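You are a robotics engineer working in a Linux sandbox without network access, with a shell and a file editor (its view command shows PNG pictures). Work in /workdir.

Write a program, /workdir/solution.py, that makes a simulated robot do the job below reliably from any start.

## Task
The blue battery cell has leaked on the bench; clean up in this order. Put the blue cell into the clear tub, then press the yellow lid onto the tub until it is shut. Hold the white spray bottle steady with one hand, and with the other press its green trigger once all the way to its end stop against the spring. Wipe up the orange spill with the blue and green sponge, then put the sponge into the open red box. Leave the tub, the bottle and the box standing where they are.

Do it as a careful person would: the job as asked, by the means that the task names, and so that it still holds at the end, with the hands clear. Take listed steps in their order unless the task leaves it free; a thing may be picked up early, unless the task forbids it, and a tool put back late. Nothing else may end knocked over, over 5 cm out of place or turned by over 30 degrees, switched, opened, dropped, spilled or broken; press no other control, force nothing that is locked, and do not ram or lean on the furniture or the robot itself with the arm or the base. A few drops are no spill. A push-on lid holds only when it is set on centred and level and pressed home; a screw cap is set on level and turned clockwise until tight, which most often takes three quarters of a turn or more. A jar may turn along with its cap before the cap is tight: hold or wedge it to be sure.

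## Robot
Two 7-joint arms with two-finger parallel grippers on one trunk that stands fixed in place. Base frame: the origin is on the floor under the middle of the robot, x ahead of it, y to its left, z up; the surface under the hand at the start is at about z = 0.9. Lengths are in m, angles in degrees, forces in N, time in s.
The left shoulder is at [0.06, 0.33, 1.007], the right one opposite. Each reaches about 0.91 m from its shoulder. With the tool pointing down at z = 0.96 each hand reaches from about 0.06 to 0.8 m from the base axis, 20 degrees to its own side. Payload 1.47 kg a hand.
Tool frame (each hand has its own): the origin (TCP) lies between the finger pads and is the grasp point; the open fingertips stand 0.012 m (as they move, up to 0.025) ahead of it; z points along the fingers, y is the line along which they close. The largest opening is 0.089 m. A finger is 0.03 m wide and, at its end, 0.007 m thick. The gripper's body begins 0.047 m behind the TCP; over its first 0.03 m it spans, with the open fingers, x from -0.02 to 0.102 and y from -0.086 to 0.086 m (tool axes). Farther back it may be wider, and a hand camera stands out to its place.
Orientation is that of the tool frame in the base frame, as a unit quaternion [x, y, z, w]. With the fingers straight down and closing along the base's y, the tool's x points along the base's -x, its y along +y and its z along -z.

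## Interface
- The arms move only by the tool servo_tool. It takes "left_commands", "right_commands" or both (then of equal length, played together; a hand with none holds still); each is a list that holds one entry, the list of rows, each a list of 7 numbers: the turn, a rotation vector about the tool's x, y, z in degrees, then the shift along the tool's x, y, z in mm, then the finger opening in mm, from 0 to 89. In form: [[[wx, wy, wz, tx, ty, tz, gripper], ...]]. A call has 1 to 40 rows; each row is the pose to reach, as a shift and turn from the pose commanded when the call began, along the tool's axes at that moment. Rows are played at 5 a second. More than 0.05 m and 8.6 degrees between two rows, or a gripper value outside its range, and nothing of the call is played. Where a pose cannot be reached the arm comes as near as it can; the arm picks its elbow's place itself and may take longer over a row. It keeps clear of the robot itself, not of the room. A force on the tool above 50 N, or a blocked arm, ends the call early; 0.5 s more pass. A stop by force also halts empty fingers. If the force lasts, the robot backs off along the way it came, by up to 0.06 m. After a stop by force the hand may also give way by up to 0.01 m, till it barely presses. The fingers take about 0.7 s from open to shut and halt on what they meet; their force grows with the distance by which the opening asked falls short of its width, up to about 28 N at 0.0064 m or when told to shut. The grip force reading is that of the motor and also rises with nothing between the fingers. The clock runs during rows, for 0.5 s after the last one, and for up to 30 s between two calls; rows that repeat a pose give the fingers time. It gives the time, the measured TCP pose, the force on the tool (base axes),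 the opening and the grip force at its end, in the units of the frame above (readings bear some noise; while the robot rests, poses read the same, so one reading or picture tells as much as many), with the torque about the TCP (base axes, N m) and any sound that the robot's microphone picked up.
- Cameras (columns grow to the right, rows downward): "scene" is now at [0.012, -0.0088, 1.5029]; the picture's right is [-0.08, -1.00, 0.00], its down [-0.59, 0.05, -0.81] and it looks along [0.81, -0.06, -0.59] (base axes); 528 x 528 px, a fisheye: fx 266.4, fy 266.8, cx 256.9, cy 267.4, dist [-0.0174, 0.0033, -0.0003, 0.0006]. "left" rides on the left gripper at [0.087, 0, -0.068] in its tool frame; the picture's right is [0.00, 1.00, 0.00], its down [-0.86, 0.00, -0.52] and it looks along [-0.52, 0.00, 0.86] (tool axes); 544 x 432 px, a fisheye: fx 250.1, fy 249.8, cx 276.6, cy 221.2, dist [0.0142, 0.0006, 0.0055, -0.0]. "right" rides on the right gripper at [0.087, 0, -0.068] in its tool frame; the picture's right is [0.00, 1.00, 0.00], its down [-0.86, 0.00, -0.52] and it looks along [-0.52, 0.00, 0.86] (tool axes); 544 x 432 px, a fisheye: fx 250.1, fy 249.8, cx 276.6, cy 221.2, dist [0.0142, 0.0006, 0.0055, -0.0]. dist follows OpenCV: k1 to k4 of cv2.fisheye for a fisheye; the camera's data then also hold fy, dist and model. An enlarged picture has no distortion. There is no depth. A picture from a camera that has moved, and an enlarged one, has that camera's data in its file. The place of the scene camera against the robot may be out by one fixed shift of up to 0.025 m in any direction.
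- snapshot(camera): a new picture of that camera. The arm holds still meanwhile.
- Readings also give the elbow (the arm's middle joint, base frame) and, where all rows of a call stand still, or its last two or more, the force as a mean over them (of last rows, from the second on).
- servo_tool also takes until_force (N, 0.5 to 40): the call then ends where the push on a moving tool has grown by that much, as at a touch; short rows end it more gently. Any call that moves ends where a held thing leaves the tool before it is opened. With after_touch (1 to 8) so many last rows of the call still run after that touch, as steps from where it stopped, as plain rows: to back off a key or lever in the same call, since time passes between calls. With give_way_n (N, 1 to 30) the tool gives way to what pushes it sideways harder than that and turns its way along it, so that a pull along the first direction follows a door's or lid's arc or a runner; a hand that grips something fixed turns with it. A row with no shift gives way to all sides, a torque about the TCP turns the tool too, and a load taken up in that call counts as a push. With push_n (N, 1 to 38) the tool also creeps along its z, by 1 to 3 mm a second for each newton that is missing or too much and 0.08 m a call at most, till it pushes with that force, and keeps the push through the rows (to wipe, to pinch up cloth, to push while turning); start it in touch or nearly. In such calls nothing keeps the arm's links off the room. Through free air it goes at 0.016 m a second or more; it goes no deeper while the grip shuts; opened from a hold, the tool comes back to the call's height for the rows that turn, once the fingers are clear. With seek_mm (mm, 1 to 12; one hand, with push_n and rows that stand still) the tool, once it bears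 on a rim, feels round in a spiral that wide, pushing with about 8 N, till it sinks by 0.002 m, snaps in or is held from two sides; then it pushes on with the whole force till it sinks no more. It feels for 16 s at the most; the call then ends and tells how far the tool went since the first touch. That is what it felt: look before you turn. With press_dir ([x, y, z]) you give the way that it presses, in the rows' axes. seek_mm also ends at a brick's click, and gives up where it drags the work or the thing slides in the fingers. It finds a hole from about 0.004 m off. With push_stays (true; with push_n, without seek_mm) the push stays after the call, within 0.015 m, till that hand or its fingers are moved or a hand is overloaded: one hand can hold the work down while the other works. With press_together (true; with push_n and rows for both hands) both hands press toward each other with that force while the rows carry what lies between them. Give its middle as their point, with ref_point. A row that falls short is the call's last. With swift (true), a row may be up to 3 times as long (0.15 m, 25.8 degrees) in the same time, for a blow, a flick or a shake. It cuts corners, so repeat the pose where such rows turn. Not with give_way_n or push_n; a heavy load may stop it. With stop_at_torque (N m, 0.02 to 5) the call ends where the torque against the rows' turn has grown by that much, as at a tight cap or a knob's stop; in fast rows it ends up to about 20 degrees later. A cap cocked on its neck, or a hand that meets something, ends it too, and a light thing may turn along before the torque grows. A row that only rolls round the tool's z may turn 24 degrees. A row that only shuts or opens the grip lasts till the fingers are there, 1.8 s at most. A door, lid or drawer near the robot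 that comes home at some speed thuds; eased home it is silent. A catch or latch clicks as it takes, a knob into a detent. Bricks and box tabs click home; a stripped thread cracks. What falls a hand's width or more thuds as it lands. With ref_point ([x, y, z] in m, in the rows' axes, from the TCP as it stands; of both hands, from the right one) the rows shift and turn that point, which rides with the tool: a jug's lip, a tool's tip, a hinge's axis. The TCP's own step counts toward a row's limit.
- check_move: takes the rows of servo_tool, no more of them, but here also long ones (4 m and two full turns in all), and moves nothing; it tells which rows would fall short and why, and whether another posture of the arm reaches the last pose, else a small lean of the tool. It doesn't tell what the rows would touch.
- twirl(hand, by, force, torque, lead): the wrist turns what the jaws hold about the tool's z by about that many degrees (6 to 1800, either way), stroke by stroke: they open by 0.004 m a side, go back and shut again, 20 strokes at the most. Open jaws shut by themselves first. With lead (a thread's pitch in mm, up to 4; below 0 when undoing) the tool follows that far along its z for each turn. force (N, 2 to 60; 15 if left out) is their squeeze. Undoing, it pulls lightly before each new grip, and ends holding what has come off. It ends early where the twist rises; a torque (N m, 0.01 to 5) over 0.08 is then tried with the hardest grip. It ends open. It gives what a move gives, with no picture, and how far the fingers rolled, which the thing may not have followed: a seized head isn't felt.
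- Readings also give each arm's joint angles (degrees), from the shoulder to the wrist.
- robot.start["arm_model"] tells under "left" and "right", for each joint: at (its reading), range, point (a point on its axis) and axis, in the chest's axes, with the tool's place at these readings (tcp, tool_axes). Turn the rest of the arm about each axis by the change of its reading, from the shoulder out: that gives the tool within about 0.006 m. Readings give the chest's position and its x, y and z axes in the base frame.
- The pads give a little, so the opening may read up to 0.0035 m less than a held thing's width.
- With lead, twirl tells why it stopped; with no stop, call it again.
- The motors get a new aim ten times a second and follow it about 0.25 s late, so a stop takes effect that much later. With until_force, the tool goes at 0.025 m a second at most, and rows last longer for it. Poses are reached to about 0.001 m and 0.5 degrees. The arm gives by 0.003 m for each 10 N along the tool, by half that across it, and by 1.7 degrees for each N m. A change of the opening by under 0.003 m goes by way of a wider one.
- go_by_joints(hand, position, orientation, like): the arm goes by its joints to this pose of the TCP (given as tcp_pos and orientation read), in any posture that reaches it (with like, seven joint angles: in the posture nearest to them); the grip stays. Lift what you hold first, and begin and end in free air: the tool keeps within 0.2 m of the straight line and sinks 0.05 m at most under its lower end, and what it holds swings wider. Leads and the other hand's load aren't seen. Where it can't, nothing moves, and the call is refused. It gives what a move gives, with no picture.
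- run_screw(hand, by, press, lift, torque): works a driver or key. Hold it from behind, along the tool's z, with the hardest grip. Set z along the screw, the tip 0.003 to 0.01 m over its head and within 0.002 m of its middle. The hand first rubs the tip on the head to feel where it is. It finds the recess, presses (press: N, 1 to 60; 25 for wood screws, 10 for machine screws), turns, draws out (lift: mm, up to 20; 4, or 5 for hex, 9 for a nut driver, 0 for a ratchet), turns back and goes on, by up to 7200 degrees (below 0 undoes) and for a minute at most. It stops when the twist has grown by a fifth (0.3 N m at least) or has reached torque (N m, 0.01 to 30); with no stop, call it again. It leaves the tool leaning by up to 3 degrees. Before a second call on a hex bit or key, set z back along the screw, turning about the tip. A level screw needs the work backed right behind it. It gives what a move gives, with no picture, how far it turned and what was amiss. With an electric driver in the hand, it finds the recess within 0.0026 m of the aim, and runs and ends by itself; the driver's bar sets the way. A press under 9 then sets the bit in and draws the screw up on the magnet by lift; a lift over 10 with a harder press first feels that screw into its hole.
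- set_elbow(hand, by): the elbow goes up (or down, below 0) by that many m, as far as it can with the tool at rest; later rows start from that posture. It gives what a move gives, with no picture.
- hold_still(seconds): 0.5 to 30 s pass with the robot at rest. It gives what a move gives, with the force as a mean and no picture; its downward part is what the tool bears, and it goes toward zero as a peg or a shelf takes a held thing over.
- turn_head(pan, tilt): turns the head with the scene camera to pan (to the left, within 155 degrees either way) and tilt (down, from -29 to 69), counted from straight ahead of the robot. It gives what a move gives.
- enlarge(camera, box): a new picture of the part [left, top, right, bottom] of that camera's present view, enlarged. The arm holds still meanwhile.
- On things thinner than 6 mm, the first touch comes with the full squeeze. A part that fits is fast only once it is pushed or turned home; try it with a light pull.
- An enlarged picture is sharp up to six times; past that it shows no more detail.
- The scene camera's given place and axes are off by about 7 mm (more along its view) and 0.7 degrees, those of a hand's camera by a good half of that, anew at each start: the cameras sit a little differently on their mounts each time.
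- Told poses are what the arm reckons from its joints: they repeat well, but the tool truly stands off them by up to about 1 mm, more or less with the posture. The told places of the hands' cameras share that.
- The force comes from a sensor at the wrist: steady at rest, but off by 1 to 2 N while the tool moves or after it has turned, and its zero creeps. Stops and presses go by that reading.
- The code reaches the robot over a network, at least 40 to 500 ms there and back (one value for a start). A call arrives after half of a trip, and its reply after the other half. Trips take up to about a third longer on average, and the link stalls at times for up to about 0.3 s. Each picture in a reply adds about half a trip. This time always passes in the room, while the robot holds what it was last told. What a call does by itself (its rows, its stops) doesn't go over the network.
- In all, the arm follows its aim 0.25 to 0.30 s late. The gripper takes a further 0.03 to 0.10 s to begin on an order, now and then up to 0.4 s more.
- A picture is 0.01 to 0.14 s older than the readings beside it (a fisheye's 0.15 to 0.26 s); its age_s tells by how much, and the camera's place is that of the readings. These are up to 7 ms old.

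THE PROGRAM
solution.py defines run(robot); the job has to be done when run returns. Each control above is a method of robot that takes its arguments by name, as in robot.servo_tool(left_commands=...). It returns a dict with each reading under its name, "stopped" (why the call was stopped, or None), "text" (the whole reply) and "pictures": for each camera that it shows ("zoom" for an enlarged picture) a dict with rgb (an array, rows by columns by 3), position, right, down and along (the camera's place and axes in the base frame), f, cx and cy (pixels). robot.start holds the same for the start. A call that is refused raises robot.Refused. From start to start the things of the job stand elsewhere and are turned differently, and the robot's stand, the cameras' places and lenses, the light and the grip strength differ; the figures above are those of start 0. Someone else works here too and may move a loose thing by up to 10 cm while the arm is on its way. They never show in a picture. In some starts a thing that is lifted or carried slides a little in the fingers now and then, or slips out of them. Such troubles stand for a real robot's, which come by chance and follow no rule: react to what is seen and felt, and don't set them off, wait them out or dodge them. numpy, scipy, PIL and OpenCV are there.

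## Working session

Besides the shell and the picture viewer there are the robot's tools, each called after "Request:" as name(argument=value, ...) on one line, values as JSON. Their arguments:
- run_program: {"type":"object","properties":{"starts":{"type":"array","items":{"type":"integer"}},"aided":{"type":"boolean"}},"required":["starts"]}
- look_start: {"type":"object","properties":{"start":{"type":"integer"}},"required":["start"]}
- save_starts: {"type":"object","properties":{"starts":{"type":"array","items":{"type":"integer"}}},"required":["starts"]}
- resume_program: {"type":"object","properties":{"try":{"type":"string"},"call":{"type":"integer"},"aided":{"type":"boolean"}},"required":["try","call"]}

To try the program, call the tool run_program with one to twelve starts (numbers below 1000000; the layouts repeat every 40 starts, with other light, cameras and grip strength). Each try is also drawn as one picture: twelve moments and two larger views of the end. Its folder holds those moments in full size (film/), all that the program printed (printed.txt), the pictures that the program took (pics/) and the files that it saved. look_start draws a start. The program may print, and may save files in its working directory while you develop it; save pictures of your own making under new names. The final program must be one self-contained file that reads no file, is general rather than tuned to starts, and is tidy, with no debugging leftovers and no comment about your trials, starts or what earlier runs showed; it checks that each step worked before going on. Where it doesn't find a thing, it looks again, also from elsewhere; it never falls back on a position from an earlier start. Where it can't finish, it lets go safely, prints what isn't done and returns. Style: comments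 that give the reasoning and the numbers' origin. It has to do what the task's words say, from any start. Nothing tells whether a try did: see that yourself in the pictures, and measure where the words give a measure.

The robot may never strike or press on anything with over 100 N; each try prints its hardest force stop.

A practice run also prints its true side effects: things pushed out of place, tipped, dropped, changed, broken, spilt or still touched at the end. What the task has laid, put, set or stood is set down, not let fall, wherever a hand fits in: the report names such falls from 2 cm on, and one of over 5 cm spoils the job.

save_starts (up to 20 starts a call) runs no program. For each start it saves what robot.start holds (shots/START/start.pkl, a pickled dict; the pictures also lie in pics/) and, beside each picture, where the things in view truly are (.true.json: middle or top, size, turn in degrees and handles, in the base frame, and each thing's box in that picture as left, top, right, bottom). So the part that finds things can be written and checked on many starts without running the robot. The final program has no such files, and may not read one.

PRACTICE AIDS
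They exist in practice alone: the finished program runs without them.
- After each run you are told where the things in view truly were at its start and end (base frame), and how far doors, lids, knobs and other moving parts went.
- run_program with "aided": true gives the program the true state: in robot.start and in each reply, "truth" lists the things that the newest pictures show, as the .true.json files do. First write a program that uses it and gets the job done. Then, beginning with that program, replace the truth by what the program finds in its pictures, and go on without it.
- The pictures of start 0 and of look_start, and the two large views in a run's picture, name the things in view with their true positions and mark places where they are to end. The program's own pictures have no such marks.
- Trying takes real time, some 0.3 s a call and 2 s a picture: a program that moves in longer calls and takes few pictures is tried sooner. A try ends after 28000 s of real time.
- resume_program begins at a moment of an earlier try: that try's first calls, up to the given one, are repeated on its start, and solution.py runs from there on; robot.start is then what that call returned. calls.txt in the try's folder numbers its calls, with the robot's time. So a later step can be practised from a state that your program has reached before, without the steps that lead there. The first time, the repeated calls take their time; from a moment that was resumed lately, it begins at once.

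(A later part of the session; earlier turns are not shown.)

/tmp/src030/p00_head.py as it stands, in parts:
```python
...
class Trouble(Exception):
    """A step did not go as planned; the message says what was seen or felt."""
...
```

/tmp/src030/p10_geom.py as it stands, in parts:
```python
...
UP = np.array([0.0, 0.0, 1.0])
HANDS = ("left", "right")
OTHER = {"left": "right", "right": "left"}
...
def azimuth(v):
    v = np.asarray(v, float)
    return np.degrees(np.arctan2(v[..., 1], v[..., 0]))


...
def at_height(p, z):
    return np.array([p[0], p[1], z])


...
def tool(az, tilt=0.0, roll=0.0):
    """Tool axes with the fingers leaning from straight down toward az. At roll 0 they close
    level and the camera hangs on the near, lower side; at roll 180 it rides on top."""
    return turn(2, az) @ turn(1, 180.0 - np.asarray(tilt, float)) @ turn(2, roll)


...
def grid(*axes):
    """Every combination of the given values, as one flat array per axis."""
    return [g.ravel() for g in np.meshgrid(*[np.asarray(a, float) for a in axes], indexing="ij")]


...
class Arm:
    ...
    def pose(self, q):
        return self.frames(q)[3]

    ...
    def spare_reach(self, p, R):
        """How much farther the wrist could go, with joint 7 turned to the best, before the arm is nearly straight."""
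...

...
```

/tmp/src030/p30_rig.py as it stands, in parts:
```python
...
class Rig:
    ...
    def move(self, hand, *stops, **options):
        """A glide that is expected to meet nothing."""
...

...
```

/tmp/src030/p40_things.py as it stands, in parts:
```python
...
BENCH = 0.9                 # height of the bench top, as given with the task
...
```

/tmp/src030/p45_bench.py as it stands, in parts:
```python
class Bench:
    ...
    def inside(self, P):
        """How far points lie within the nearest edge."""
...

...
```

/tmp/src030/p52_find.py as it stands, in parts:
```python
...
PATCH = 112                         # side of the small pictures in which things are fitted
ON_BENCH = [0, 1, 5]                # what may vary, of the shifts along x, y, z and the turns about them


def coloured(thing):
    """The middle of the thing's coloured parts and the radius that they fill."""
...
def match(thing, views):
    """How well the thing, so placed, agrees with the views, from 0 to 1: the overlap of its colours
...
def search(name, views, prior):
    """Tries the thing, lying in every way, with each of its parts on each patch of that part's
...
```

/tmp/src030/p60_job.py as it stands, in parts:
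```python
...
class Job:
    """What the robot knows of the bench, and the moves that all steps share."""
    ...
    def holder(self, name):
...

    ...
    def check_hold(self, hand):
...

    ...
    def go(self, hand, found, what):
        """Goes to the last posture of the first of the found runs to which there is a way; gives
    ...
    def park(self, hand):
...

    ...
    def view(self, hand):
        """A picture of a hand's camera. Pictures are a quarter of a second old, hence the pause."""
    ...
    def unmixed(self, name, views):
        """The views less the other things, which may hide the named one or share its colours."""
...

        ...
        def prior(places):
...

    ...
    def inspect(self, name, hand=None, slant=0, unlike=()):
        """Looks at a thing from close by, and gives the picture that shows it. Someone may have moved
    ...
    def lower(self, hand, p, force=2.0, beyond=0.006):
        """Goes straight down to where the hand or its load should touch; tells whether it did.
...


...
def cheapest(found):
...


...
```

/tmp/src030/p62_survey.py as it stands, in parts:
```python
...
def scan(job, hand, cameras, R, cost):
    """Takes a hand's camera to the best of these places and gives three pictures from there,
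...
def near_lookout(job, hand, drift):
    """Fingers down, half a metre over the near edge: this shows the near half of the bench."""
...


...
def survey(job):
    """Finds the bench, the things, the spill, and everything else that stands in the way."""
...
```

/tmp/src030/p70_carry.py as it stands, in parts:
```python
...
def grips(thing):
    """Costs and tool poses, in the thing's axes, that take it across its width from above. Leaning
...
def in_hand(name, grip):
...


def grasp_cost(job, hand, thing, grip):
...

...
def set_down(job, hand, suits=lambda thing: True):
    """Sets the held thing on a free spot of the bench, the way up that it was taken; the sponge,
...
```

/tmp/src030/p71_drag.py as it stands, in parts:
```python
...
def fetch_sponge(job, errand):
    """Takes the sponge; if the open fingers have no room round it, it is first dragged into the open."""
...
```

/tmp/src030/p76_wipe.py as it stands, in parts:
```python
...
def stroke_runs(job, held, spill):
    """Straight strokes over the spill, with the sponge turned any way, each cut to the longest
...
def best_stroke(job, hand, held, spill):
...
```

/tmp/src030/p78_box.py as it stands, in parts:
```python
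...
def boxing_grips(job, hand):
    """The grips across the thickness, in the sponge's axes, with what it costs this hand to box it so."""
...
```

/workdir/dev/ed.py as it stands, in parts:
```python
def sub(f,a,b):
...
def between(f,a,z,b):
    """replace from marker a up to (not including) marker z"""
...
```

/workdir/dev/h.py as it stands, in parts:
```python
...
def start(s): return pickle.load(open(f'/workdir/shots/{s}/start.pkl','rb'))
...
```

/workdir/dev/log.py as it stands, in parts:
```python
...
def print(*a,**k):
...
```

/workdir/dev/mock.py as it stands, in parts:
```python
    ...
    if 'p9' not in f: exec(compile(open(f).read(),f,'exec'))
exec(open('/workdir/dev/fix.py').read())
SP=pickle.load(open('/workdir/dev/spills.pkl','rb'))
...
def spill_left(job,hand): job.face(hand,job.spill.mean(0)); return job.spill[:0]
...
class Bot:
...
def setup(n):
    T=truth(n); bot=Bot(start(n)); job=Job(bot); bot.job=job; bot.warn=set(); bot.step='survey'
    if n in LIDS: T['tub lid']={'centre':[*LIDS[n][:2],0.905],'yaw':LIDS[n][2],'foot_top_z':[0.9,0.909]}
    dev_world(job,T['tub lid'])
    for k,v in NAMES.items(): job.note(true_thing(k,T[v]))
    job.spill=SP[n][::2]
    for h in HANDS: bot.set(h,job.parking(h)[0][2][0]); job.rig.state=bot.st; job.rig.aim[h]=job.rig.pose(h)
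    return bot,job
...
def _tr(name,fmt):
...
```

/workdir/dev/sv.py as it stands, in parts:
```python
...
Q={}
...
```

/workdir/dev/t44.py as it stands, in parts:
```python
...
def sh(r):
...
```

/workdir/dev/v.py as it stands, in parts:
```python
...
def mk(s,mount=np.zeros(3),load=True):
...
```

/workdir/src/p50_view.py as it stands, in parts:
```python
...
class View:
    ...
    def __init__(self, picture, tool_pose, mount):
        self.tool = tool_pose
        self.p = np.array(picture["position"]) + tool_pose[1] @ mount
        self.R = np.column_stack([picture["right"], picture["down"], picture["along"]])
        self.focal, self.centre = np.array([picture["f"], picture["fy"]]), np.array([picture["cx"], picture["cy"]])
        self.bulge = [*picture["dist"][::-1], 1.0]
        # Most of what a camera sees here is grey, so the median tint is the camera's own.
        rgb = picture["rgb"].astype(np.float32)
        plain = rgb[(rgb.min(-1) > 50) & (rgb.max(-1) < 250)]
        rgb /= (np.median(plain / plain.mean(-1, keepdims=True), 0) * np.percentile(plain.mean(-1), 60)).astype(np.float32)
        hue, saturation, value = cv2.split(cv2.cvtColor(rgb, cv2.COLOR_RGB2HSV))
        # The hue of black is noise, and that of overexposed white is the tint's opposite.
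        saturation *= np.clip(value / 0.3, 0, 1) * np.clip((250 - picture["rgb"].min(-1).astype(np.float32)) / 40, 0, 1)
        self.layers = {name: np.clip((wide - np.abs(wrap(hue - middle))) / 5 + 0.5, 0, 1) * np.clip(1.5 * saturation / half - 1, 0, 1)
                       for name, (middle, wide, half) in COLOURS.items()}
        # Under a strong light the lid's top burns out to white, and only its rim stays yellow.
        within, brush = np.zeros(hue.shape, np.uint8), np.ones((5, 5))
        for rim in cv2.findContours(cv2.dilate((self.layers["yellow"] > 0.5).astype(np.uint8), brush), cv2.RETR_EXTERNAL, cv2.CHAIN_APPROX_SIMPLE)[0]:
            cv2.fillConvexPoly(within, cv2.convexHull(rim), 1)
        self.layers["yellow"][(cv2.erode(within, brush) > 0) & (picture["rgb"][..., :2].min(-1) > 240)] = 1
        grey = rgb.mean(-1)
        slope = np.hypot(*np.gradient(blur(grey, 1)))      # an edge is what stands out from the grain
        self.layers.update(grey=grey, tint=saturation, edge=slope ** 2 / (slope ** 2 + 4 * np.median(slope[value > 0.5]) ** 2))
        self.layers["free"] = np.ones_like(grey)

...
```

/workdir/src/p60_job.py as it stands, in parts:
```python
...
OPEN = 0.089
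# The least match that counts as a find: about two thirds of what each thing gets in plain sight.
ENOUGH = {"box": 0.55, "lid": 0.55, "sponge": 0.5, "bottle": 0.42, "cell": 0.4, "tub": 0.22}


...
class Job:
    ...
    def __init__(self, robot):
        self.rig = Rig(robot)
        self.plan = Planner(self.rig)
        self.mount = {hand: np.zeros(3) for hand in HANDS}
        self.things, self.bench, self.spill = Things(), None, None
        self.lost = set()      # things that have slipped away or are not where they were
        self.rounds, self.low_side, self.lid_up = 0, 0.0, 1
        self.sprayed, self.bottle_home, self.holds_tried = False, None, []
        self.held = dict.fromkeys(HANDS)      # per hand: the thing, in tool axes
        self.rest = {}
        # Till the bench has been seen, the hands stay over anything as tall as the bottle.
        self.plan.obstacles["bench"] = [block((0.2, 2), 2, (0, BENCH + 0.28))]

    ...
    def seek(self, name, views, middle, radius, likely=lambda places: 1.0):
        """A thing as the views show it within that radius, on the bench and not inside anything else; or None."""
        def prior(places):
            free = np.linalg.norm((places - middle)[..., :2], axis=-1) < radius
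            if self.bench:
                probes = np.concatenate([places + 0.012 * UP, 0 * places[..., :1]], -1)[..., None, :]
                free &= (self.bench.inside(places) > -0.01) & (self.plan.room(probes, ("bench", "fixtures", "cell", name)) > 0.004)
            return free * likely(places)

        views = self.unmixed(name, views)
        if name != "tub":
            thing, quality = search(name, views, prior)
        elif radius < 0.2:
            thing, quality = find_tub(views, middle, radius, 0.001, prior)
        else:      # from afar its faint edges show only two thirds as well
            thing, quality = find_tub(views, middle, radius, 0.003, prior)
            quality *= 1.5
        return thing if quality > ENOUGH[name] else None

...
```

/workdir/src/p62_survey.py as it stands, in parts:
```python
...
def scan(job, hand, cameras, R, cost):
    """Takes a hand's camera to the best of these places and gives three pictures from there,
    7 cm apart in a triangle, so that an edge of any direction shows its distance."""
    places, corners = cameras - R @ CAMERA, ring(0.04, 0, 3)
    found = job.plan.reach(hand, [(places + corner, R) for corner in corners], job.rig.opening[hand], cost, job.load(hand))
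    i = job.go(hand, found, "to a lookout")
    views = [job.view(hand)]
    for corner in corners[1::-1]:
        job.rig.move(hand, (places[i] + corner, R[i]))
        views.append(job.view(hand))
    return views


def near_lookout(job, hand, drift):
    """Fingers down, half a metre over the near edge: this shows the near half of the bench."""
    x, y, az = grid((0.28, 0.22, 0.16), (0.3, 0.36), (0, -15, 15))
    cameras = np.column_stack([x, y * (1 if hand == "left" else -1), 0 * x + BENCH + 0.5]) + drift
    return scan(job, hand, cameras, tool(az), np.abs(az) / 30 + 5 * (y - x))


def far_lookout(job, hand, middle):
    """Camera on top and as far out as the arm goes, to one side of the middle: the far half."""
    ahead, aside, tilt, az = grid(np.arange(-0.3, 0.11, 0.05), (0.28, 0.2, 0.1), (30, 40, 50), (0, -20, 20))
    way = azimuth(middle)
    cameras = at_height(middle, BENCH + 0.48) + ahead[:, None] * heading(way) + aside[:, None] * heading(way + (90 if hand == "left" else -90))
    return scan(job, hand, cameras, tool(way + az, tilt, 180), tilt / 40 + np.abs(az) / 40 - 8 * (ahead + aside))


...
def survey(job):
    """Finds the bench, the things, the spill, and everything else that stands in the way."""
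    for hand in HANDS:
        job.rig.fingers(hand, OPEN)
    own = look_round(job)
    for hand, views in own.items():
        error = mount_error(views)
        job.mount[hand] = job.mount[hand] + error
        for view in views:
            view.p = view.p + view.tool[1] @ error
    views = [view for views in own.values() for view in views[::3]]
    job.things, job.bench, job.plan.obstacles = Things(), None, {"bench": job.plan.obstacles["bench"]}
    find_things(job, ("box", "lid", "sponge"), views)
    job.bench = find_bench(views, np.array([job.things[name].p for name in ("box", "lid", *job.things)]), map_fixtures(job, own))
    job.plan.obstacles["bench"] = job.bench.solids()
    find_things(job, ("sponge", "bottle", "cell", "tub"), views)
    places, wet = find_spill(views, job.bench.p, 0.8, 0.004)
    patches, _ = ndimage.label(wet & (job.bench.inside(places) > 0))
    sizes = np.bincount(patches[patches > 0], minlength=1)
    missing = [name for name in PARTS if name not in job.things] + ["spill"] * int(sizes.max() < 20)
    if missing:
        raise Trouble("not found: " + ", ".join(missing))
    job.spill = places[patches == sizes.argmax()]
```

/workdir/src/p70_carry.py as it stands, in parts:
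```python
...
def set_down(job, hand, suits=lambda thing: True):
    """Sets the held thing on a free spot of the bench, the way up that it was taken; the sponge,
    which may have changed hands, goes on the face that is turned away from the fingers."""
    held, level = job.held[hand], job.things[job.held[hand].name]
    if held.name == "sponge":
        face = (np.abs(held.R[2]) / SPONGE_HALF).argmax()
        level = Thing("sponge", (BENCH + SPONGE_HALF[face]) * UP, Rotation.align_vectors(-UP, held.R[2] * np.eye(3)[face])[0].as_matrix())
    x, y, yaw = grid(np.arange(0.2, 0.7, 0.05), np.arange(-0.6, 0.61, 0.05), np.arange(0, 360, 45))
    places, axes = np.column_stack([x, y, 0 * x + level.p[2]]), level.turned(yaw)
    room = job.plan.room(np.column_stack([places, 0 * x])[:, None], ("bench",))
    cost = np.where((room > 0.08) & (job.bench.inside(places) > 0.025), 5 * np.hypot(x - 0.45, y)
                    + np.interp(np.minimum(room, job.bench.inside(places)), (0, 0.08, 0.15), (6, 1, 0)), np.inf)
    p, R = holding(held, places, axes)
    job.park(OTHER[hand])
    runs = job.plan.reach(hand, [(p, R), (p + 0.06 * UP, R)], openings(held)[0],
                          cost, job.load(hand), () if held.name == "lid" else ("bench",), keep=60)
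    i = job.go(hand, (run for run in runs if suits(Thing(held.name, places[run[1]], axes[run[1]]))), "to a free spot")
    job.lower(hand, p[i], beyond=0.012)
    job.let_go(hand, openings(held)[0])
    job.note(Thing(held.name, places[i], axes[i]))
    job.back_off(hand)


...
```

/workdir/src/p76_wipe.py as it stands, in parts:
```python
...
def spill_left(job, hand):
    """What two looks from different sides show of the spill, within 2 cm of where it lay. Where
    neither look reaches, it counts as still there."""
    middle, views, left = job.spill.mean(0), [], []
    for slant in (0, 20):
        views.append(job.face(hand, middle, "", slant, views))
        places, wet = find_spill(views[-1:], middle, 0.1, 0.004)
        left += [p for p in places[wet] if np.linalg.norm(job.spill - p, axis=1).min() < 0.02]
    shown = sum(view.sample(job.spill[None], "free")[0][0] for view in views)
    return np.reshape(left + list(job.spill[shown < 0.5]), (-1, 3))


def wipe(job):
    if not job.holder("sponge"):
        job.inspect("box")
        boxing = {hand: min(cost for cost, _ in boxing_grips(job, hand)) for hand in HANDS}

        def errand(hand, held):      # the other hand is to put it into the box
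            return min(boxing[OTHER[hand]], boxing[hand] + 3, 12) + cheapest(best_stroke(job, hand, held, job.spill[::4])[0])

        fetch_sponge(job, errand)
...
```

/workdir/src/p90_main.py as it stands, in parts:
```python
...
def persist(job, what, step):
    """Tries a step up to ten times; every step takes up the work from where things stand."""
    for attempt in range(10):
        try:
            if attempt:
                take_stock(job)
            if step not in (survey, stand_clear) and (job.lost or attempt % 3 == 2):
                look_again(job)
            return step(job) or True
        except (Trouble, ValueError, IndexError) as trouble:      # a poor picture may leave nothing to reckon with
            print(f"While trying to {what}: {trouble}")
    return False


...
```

```bash
cd /workdir; export OMP_NUM_THREADS=1 OPENBLAS_NUM_THREADS=1; cat > /tmp/e.py <<'E'
import sys; sys.path.insert(0,'/workdir/dev')
from ed import *
sub('p50','''        self.tool = tool_pose
''','''        self.tool, self.mates = tool_pose, []      # mates are further views from close by
''')
sub('p62','''        views.append(job.view(hand))
    return views
''','''        views.append(job.view(hand))
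    views[0].mates = views[1:]
    return views
''')
between('p62','def near_lookout','def far_lookout','''def near_lookout(job, hand, drift):
    """Fingers down, half a metre over the near edge: this shows the near half of the bench.
    Every other round looks 30 degrees outward, for what stands beside the robot."""
    x, y, az = grid((0.28, 0.22, 0.16), (0.3, 0.36), (0, -15, 15))
    side = 1 if hand == "left" else -1
    cameras = np.column_stack([x, side * y, 0 * x + BENCH + 0.5]) + drift
    return scan(job, hand, cameras, tool(az + 30 * side * (job.rounds % 2 == 0)), np.abs(az) / 30 + 5 * (y - x))


''')
sub('p62','''    job.spill = places[patches == sizes.argmax()]''','''    job.spill = job.wet = places[patches == sizes.argmax()]''')
sub('p60','''        self.rounds, self.low_side''','''        self.wet, self.vain_grips = None, []      # what is left of the spill, and grips that did not lessen it
        self.rounds, self.low_side''')
sub('p60','''        views = self.unmixed(name, views)
        if name != "tub":
''','''        views = self.unmixed(name, views)
        if name == "bottle":
            thing, quality = search_twice_seen(name, views, prior)
        elif name != "tub":
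''')
open('/workdir/src/p52_find.py','a').write('''

def search_twice_seen(name, views, prior):
    """For the bottle, whose green parts are small: anything green in the room behind may fit them
    from one viewpoint, but not from two. Such a find is struck out, and the search goes on."""
    witnesses, struck = views + [mate for view in views for mate in view.mates], []
    for _ in range(4):
        thing, quality = search(name, views, lambda places: prior(places) * np.prod(
            [np.linalg.norm(places - p, axis=-1) > 0.12 for p in struck], 0))
        if not thing or sum(match(thing, [view]) > ENOUGH[name] / 2 for view in witnesses) > 1:
            return thing, quality
        struck.append(thing.p)
    return None, 0.0
''')
sub('p60','''# The least match that counts as a find: about two thirds of what each thing gets in plain sight.
ENOUGH = {"box": 0.55, "lid": 0.55, "sponge": 0.5, "bottle": 0.42, "cell": 0.4, "tub": 0.22}
''','')
sub('p52','''and the turns about them
''','''and the turns about them
# The least match that counts as a find: about two thirds of what each thing gets in plain sight.
ENOUGH = {"box": 0.55, "lid": 0.55, "sponge": 0.5, "bottle": 0.42, "cell": 0.4, "tub": 0.22}
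''')
sub('p70','''    cost = np.where((room > 0.08) & (job.bench.inside(places) > 0.025), 5''','''    dry = cdist(places[:, :2], job.wet[:, :2]).min(1, initial=1.0) > 0.07
    cost = np.where((room > 0.08) & dry & (job.bench.inside(places) > 0.025), 5''')
sub('p76','''    return np.reshape(left + list(job.spill[shown < 0.5]), (-1, 3))''','''    return np.unique(np.reshape(left + list(job.spill[shown < 0.5]), (-1, 3)), axis=0)''')
between('p76','def wipe(job):',None,'''def hindrance(job, hand, held):
    """What speaks against wiping with a grip: the share of the spill that no stroke gets at, as under
    the box's open lid, and each pass in which much the same grip did little."""
    poses, covered = stroke_runs(job, held, job.wet[::2])
    near = np.all([job.rig.arms[hand].spare_reach(p, R) > 0 for p, R in poses], 0)
    vain = sum(h == hand and np.linalg.norm(np.cross(old.R[:, 2], held.R[:, 2])) < 0.15 and np.linalg.norm(old.p - held.p) < 0.015
               for h, old in job.vain_grips)
    return 30 * (1 - covered[near].any(0).mean()) + 4 * vain


def wipe_once(job, hand):
    """Strokes to and fro over all of the spill that this grip gets at."""
    left = job.wet
    while len(left):
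        found, poses, covered = best_stroke(job, hand, job.held[hand], left)
        if not found:
            break
        job.park(OTHER[hand])
        i = job.go(hand, found, "to the spill")
        (end, R), (start, _), (over, _) = [(p[i], R[i]) for p, R in poses]
        job.rig.move(hand, (over, R))
        job.check_hold(hand)
        if not job.lower(hand, start + 0.004 * UP, force=2.5, beyond=0.012):
            raise Trouble("the sponge did not touch the bench")
        z = job.rig.pose(hand)[0][2]
        job.rig.move(hand, at_height(end, z), at_height(start, z), speed=0.08)
        job.rig.move(hand, over)
        left = left[~covered[i]]


def wipe(job):
    """If the sponge could only be taken in a way that does not serve, it is set down in the open and taken anew."""
    if not job.holder("sponge"):
        job.inspect("box")
    boxing = {hand: min(cost for cost, _ in boxing_grips(job, hand)) for hand in HANDS}

    def errand(hand, held):      # the other hand is to put it into the box
        return (min(boxing[OTHER[hand]], boxing[hand] + 3, 12) + hindrance(job, hand, held)
                + min(cheapest(best_stroke(job, hand, held, job.wet[::4])[0]), 30))

    for _ in range(4):
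        if not job.holder("sponge"):
            fetch_sponge(job, errand)
        hand = job.holder("sponge")
        if hindrance(job, hand, job.held[hand]) > 3:
            takers = [(cost + errand(h, in_hand("sponge", grip)), h, grip) for h in HANDS for cost, grip in grips(job.things["sponge"])]
            cost, taker, grip = min(takers, key=lambda taker: taker[0])
            if cost < errand(hand, job.held[hand]) - 1:
                set_down(job, hand, lambda sponge: grasp_cost(job, taker, sponge, grip) < 2.0)
                continue
        wipe_once(job, hand)
        before, job.wet = job.wet, spill_left(job, hand)
        if len(job.wet) < 3:      # two points of 4 mm are within the pictures' noise
            return
        if len(job.wet) > 0.7 * len(before):
            job.vain_grips.append((hand, job.held[hand]))
    raise Trouble("some of the spill is left")
''')
sub('p90','''    """Tries a step up to ten times; every step takes up the work from where things stand."""
    for attempt in range(10):
''','''    """Tries a step up to ten times, or three times once the job has taken twice as long as it
    should. Every step takes up the work from where things stand."""
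    for attempt in range(10):
        if attempt > 2 and job.rig.state["t"] > 1400:
            break
''')
E
python /tmp/e.py; cd dev; sed -i 's/job.spill=SP\[n\]\[::2\]/job.spill=job.wet=SP[n][::2]/' mock.py
cat > t48.py <<'E'
from sv import *
import t44,sv
for r in sys.argv[1:]:
    t0=time.time(); S=t44.sh(r)[:12]; V=[mk(s) for s in S]
    for k in range(0,12,3): V[k].mates=V[k+1:k+3]
    VV.look_round=lambda job:{h:[v for v,s in zip(V,S) if s['cam']==h] for h in HANDS}
    job=Job(Bot(start(int(r.split('start')[1])%40))); note=''
    try: survey(job)
    except Trouble as e: note=str(e)
    b=job.things.get('bottle'); print(r,b and (b.p.round(3),round(azimuth(b.R[:,0]))),{k:round(float(q),2) for k,q in Q.items()},note,f'{time.time()-t0:.0f}s',flush=True)
E
cat > t49.py <<'E'
import mock
from mock import *
_cg=choose_grip; N=[0]
def cg(job,name,errand):
    N[0]+=1; n=N[0]
    c=_cg(job,name,(lambda h,held: errand(h,held)-hindrance(job,h,held)+100*(abs(held.R[2,2])<0.9 or abs(held.p[0])>0.015)) if not job.rig.robot.info.count('down') and FORCE else errand)
    if c: job.rig.robot.info.append(f'grip {c[0]} {hindrance(job,c[0],in_hand(name,c[1])):.1f}')
    return c
mock.choose_grip=cg
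mock._tr('set_down',lambda *a:'down'); mock._tr('wipe_once',lambda *a:'pass')
for n,FORCE in ((8,1),(8,0)):
    t=time.time(); bot,job=setup(n); bot.info=[]; bot.step='wipe'
    try: mock.wipe(job)
    except Trouble as e: bot.info.append(str(e))
    print(n,FORCE,*bot.info,bot.legs,job.things['sponge'].p.round(2),bot.warn,f'{time.time()-t:.0f}s',flush=True)
E
(timeout 200 python t49.py > /tmp/t49.txt 2>&1 &); timeout 150 python t48.py 030_start46 030_start61 030_start48 029_start30; cat /tmp/t49.txt
```

```text
030_start46 None {'box': 0.93, 'lid': 0.94, 'sponge': 0.75, 'bottle': 0.36, 'cell': 0.74, 'tub': 0.29} not found: bottle 41s
030_start61 (array([0.734, 0.192, 0.9  ]), -4) {'box': 0.89, 'lid': 0.74, 'sponge': 0.79, 'bottle': 0.61, 'cell': 0.77, 'tub': 0.28}  39s
030_start48 (array([ 0.455, -0.146,  0.9  ]), -151) {'box': 0.86, 'lid': 0.87, 'sponge': 0.83, 'bottle': 0.6, 'cell': 0.69, 'tub': 0.26}  37s
8 1 dragr[ 0.66 -0.07] grip left 13.9 down grip right 0.0 pass 442 [0.5  0.   0.92] set() 66s
8 0 dragr[ 0.66 -0.07] grip left 0.0 pass 293 [ 0.66 -0.07  0.92] set() 43s
```

```bash
cd /workdir; cat src/p*.py > solution.py; cp -r src /tmp/src031; python - <<'E'
import ast,builtins,re,symtable
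s=open('solution.py').read(); ns={}; exec(compile(s,'s','exec'),ns)
def walk(t):
    for y in t.get_symbols():
        if y.is_global() and y.is_referenced() and y.get_name() not in ns and not hasattr(builtins,y.get_name()): print('UNDEF',t.get_name(),y.get_name())
    for c in t.get_children(): walk(c)
walk(symtable.symtable(s,'s','exec'))
names={n.name for n in ast.walk(ast.parse(s)) if isinstance(n,(ast.FunctionDef,ast.ClassDef))}|set(ns)
print('unused',[n for n in names if not n.startswith('__') and len(re.findall(r'\b'+n+r'\b',s))<2])
print(len(s.splitlines()),'lines',re.findall(r'open\(|truth|pickle|print\(',s))
E
```

```text
UNDEF top y
UNDEF top z
unused ['least_squares']
2473 lines ['print(', 'print(', 'print(']
```

Request:
run_program(starts=[86,88,42,43,45,57,71], aided=false)

```text
start 86: the program ran to its end; ended at 550 s after 306 calls; force stops 0; side effects: pad was laid on the spill, not wiped over it; picture: runs/031_start86/film.png
truly, at the start (base frame, m): battery cell middle [0.245, -0.347, 0.932], turned -35.0 degrees; sample tub middle [0.74, -0.202, 0.941], turned 72.0 degrees; spray bottle middle [0.224, -0.632, 1.035], turned 118.0 degrees; spray bottle trigger middle [0.241, -0.665, 1.125], turned to -0.0 degrees (shut 0.0, open 20.0); cleaning sponge middle [0.668, -0.518, 0.916]; reject box middle [0.595, -0.424, 0.93], turned -138.0 degrees; contact arm middle [0.513, -0.725, 1.075], turned to 108.0 degrees (shut 0.0, open 108.0); mode dial middle [0.407, -0.739, 0.962], turned to -0.0 degrees (shut -55.0, open 55.0); reject box lid middle [0.643, -0.476, 1.015], turned to 105.0 degrees (shut 0.0, open 105.0); cell analyser middle [0.435, -0.746, 0.961], turned -135.0 degrees; start button middle [0.351,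 -0.78, 0.955], slid to -0.0 (shut 0.0, open 0.004); analyser power switch middle [0.388, -0.816, 0.956], turned to 9.0 degrees (shut 9.0, open -9.0); tub lid middle [0.58, -0.156, 0.905], turned -135.0 degrees
truly, at the end (base frame, m): battery cell middle [0.742, -0.204, 0.936], turned -94.0 degrees; sample tub middle [0.741, -0.202, 0.941], turned 70.0 degrees; spray bottle middle [0.224, -0.632, 1.035], turned 118.0 degrees; cleaning sponge middle [0.668, -0.518, 0.916]; reject box middle [0.595, -0.424, 0.93], turned -138.0 degrees
truly, parts that move: spray bottle trigger turns from 0 (shut) to 20 (open) degrees: -0 at the start, -0 to -0 on the way, -0 at the end; contact arm turns from 0 (shut) to 108 (open) degrees: 108 at the start, 108 to 108 on the way, 108 at the end; mode dial turns from -55 (shut) to 55 (open) degrees: -0 at the start, -0 to -0 on the way, -0 at the end; reject box lid turns from 0 (shut) to 105 (open) degrees: 105 at the start, 105 to 105 on the way, 105 at the end; start button slides from 0 (shut) to 4 (open) mm: -0 at the start, -0 to -0 on the way, -0 at the end; analyser power switch turns from 9 (shut) to -9 (open) degrees: 9 at the start, 9 to 9 on the way, 9 at the end; sprung contact pin slides from 0 (shut) to 3 (open) mm: -0 at the start, -0 to -0 on the way, -0 at the end
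While trying to put the cell into the tub: stopped in row 2 (right hand): the force on the tool changed by as much as was asked; the commanded pose now lies on the row's line, as far along as the tool got
While trying to put the cell into the tub: there is no way to take the cell
While trying to put the cell into the tub: stopped in row 2 (right hand): the force on the tool changed by as much as was asked; the commanded pose now lies on the row's line, as far along as the tool got
While trying to put the cell into the tub: there is no way to take the cell
While trying to put the cell into the tub: there is no way to take the cell
While trying to put the cell into the tub: stopped in row 2 (right hand): the force on the tool changed by as much as was asked; the commanded pose now lies on the row's line, as far along as the tool got
While trying to put the cell into the tub: there is no way to take the cell
While trying to put the cell into the tub: there is no way to take the cell
While trying to put the cell into the tub: stopped in row 2 (right hand): the force on the tool changed by as much as was asked; the commanded pose now lies on the row's line, as far along as the tool got
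While trying to put the cell into the tub: there is no way to take the cell
Not done: put the cell into the tub; shut the tub; spray once; wipe up the spill; put the sponge into the box

start 88: the program ran to its end; ended at 746 s after 387 calls; force stops 0; side effects: none; picture: runs/031_start88/film.png
truly, at the start (base frame, m): battery cell middle [0.445, 0.086, 0.932], turned -87.0 degrees; sample tub middle [0.613, 0.464, 0.941], turned 158.0 degrees; spray bottle middle [0.448, -0.141, 1.035], turned 37.0 degrees; spray bottle trigger middle [0.419, -0.162, 1.125], turned to -0.0 degrees (shut 0.0, open 20.0); cleaning sponge middle [0.745, 0.007, 0.916]; reject box middle [0.642, 0.136, 0.93], turned 168.0 degrees; reject box lid middle [0.628, 0.067, 1.015], turned to 105.0 degrees (shut 0.0, open 105.0); tub lid middle [0.52, 0.3, 0.905], turned -90.0 degrees
truly, at the end (base frame, m): sample tub middle [0.612, 0.467, 0.941], turned 158.0 degrees; spray bottle middle [0.448, -0.139, 1.035], turned 39.0 degrees; spray bottle trigger middle [0.419, -0.162, 1.125], turned to -0.0 degrees (shut 0.0, open 20.0); cleaning sponge middle [0.63, 0.135, 0.936]; reject box middle [0.642, 0.136, 0.93], turned 168.0 degrees
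truly, parts that move: spray bottle trigger turns from 0 (shut) to 20 (open) degrees: -0 at the start, -0 to 20 on the way, -0 at the end; reject box lid turns from 0 (shut) to 105 (open) degrees: 105 at the start, 105 to 105 on the way, 105 at the end; contact arm turns from 0 (shut) to 108 (open) degrees: 108 at the start, 108 to 108 on the way, 108 at the end; mode dial turns from -55 (shut) to 55 (open) degrees: -0 at the start, -0 to -0 on the way, -0 at the end; start button slides from 0 (shut) to 4 (open) mm: -0 at the start, -0 to -0 on the way, -0 at the end; upper bench drawer slides from 0 (shut) to 290 (open) mm: 0 at the start, 0 to 0 on the way, 0 at the end; lower bench drawer slides from 0 (shut) to 290 (open) mm: 0 at the start, 0 to 0 on the way, 0 at the end; air valve turns from 90 (shut) to 0 (open) degrees: 0 at the start, 0 to 0 on the way, 0 at the end
While trying to look over the bench: not found: bottle
The trigger went 14 mm, to its stop at 16 N.
All done.

start 42: the program ran to its end; ended at 691 s after 307 calls; force stops 0; side effects: none; picture: runs/031_start42/film.png
truly, at the start (base frame, m): battery cell middle [0.453, 0.161, 0.932], turned -11.0 degrees; sample tub middle [0.566, 0.295, 0.941], turned -142.0 degrees; spray bottle middle [0.523, -0.303, 1.035], turned -119.0 degrees; spray bottle trigger middle [0.541, -0.271, 1.125], turned to -0.0 degrees (shut 0.0, open 20.0); cleaning sponge middle [0.575, -0.115, 0.916]; reject box middle [0.899, 0.003, 0.93], turned -43.0 degrees; tub lid middle [0.37, 0.25, 0.905], turned -90.0 degrees; contact arm middle [0.726, -0.2, 1.075], turned to 108.0 degrees (shut 0.0, open 108.0); mode dial middle [0.66, -0.285, 0.962], turned to -0.0 degrees (shut -55.0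, open 55.0)
truly, at the end (base frame, m): sample tub middle [0.569, 0.305, 0.941], turned -142.0 degrees; spray bottle middle [0.524, -0.304, 1.035], turned -119.0 degrees; spray bottle trigger middle [0.542, -0.272, 1.125], turned to -0.0 degrees (shut 0.0, open 20.0); cleaning sponge middle [0.882, 0.017, 0.936]; reject box middle [0.899, 0.003, 0.93], turned -43.0 degrees
truly, parts that move: spray bottle trigger turns from 0 (shut) to 20 (open) degrees: -0 at the start, -0 to 20 on the way, -0 at the end; contact arm turns from 0 (shut) to 108 (open) degrees: 108 at the start, 108 to 108 on the way, 108 at the end; mode dial turns from -55 (shut) to 55 (open) degrees: -0 at the start, -0 to -0 on the way, -0 at the end; sprung contact pin slides from 0 (shut) to 3 (open) mm: -0 at the start, -0 to -0 on the way, -0 at the end; start button slides from 0 (shut) to 4 (open) mm: -0 at the start, -0 to -0 on the way, -0 at the end; analyser power switch turns from 9 (shut) to -9 (open) degrees: 9 at the start, 9 to 9 on the way, 9 at the end; upper bench drawer slides from 0 (shut) to 290 (open) mm: 0 at the start, 0 to 0 on the way, 0 at the end; lower bench drawer slides from 0 (shut) to 290 (open) mm: 0 at the start, 0 to 0 on the way, 0 at the end
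The trigger went 14 mm, to its stop at 16 N.
All done.

start 43: the program ran to its end; ended at 669 s after 334 calls; force stops 0; side effects: none; picture: runs/031_start43/film.png
truly, at the start (base frame, m): battery cell middle [0.682, 0.079, 0.932], turned 126.0 degrees; sample tub middle [0.725, 0.321, 0.941], turned 115.0 degrees; spray bottle middle [0.603, -0.341, 1.035], turned -2.0 degrees; spray bottle trigger middle [0.567, -0.34, 1.125], turned to -0.0 degrees (shut 0.0, open 20.0); cleaning sponge middle [0.673, -0.253, 0.916]; reject box middle [0.886, -0.022, 0.93], turned 142.0 degrees; tub lid middle [0.52, 0.2, 0.905], turned -90.0 degrees
truly, at the end (base frame, m): sample tub middle [0.721, 0.325, 0.941], turned 115.0 degrees; spray bottle middle [0.604, -0.341, 1.035], turned -3.0 degrees; spray bottle trigger middle [0.568, -0.34, 1.125], turned to -0.0 degrees (shut 0.0, open 20.0); cleaning sponge middle [0.871, -0.008, 0.936]; reject box middle [0.886, -0.022, 0.93], turned 142.0 degrees
truly, parts that move: spray bottle trigger turns from 0 (shut) to 20 (open) degrees: -0 at the start, -0 to 20 on the way, -0 at the end; contact arm turns from 0 (shut) to 108 (open) degrees: 108 at the start, 108 to 108 on the way, 108 at the end; mode dial turns from -55 (shut) to 55 (open) degrees: -0 at the start, -0 to -0 on the way, -0 at the end; start button slides from 0 (shut) to 4 (open) mm: -0 at the start, -0 to -0 on the way, -0 at the end; analyser power switch turns from 9 (shut) to -9 (open) degrees: 9 at the start, 9 to 9 on the way, 9 at the end; reject box lid turns from 0 (shut) to 105 (open) degrees: 105 at the start, 105 to 105 on the way, 105 at the end; bench scale tare button slides from 0 (shut) to 2 (open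) mm: -0 at the start, -0 to -0 on the way, -0 at the end; sprung contact pin slides from 0 (shut) to 3 (open) mm: -0 at the start, -0 to -0 on the way, -0 at the end
The trigger went 12 mm, to its stop at 16 N.
While trying to wipe up the spill: stopped in row 3 (right hand): the held thing left the tool; the commanded pose is now the measured one
All done.

start 45: the program ran to its end; ended at 653 s after 300 calls; force stops 0; side effects: none; picture: runs/031_start45/film.png
truly, at the start (base frame, m): battery cell middle [0.437, 0.22, 0.932], turned 27.0 degrees; sample tub middle [0.646, 0.462, 0.941], turned 141.0 degrees; spray bottle middle [0.373, -0.205, 1.035], turned -168.0 degrees; spray bottle trigger middle [0.409, -0.198, 1.125], turned to -0.0 degrees (shut 0.0, open 20.0); cleaning sponge middle [0.607, 0.118, 0.916]; reject box middle [0.814, 0.129, 0.93], turned 86.0 degrees; tub lid middle [0.42, 0.3, 0.905], turned -90.0 degrees; reject box lid middle [0.744, 0.134, 1.015], turned to 105.0 degrees (shut 0.0, open 105.0); contact arm middle [0.776, -0.15, 1.075], turned to 108.0 degrees (shut 0.0, open 108.0); mode dial middle [0.71, -0.235, 0.962], turned to -0.0 degrees (shut -55.0, open 55.0)
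truly, at the end (base frame, m): sample tub middle [0.638, 0.466, 0.941], turned 143.0 degrees; spray bottle middle [0.374, -0.207, 1.035], turned -167.0 degrees; spray bottle trigger middle [0.41, -0.199, 1.125], turned to -0.0 degrees (shut 0.0, open 20.0); cleaning sponge middle [0.805, 0.142, 0.951]; reject box middle [0.814, 0.129, 0.93], turned 86.0 degrees
truly, parts that move: spray bottle trigger turns from 0 (shut) to 20 (open) degrees: -0 at the start, -0 to 20 on the way, -0 at the end; reject box lid turns from 0 (shut) to 105 (open) degrees: 105 at the start, 105 to 105 on the way, 105 at the end; contact arm turns from 0 (shut) to 108 (open) degrees: 108 at the start, 108 to 108 on the way, 108 at the end; mode dial turns from -55 (shut) to 55 (open) degrees: -0 at the start, -0 to -0 on the way, -0 at the end; sprung contact pin slides from 0 (shut) to 3 (open) mm: -0 at the start, -0 to -0 on the way, -0 at the end; start button slides from 0 (shut) to 4 (open) mm: -0 at the start, -0 to -0 on the way, -0 at the end; analyser power switch turns from 9 (shut) to -9 (open) degrees: 9 at the start, 9 to 9 on the way, 9 at the end; bench scale tare button slides from 0 (shut) to 2 (open) mm: -0 at the start, -0 to -0 on the way, -0 at the end
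The trigger went 14 mm, to its stop at 17 N.
All done.

start 57: the program ran to its end; ended at 558 s after 264 calls; force stops 0; side effects: none; picture: runs/031_start57/film.png
truly, at the start (base frame, m): battery cell middle [0.363, 0.168, 0.932], turned 134.0 degrees; sample tub middle [0.655, 0.215, 0.941], turned -104.0 degrees; spray bottle middle [0.404, -0.345, 1.035], turned 49.0 degrees; spray bottle trigger middle [0.38, -0.372, 1.125], turned to -0.0 degrees (shut 0.0, open 20.0); cleaning sponge middle [0.626, -0.26, 0.916]; reject box middle [0.825, 0.069, 0.93], turned 91.0 degrees; tub lid middle [0.47, 0.3, 0.905], turned -90.0 degrees
truly, at the end (base frame, m): sample tub middle [0.651, 0.222, 0.941], turned -105.0 degrees; spray bottle middle [0.408, -0.344, 1.035], turned 49.0 degrees; spray bottle trigger middle [0.384, -0.372, 1.125], turned to -0.0 degrees (shut 0.0, open 20.0); cleaning sponge middle [0.839, 0.091, 0.936]; reject box middle [0.825, 0.069, 0.93], turned 91.0 degrees
truly, parts that move: spray bottle trigger turns from 0 (shut) to 20 (open) degrees: -0 at the start, -0 to 20 on the way, -0 at the end; reject box lid turns from 0 (shut) to 105 (open) degrees: 105 at the start, 105 to 105 on the way, 105 at the end; contact arm turns from 0 (shut) to 108 (open) degrees: 108 at the start, 108 to 108 on the way, 108 at the end; start button slides from 0 (shut) to 4 (open) mm: -0 at the start, -0 to -0 on the way, -0 at the end; mode dial turns from -55 (shut) to 55 (open) degrees: -0 at the start, -0 to -0 on the way, -0 at the end; analyser power switch turns from 9 (shut) to -9 (open) degrees: 9 at the start, 9 to 9 on the way, 9 at the end; upper bench drawer slides from 0 (shut) to 290 (open) mm: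 0 at the start, 0 to 0 on the way, 0 at the end; lower bench drawer slides from 0 (shut) to 290 (open) mm: 0 at the start, 0 to 0 on the way, 0 at the end
The trigger went 14 mm, to its stop at 17 N.
All done.

start 71: the program ran to its end; ended at 614 s after 273 calls; force stops 0; side effects: none; picture: runs/031_start71/film.png
truly, at the start (base frame, m): battery cell middle [0.522, -0.002, 0.932], turned 10.0 degrees; sample tub middle [0.759, 0.296, 0.941], turned -169.0 degrees; spray bottle middle [0.64, -0.256, 1.035], turned 47.0 degrees; spray bottle trigger middle [0.615, -0.283, 1.125], turned to -0.0 degrees (shut 0.0, open 20.0); cleaning sponge middle [0.828, -0.035, 0.916]; reject box middle [0.831, 0.117, 0.93], turned 50.0 degrees; tub lid middle [0.52, 0.3, 0.905], turned -90.0 degrees
truly, at the end (base frame, m): sample tub middle [0.751, 0.301, 0.941], turned -171.0 degrees; spray bottle middle [0.641, -0.254, 1.035], turned 49.0 degrees; spray bottle trigger middle [0.617, -0.282, 1.125], turned to -0.0 degrees (shut 0.0, open 20.0); cleaning sponge middle [0.823, 0.106, 0.936]; reject box middle [0.831, 0.117, 0.93], turned 50.0 degrees
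truly, parts that move: spray bottle trigger turns from 0 (shut) to 20 (open) degrees: -0 at the start, -0 to 20 on the way, -0 at the end; reject box lid turns from 0 (shut) to 105 (open) degrees: 105 at the start, 105 to 105 on the way, 105 at the end; contact arm turns from 0 (shut) to 108 (open) degrees: 108 at the start, 108 to 108 on the way, 108 at the end; mode dial turns from -55 (shut) to 55 (open) degrees: -0 at the start, -0 to -0 on the way, -0 at the end; start button slides from 0 (shut) to 4 (open) mm: -0 at the start, -0 to -0 on the way, -0 at the end; analyser power switch turns from 9 (shut) to -9 (open) degrees: 9 at the start, 9 to 9 on the way, 9 at the end; upper bench drawer slides from 0 (shut) to 290 (open) mm: 0 at the start, 0 to 0 on the way, 0 at the end; lower bench drawer slides from 0 (shut) to 290 (open) mm: 0 at the start, 0 to 0 on the way, 0 at the end
The trigger went 14 mm, to its stop at 16 N.
All done.
```

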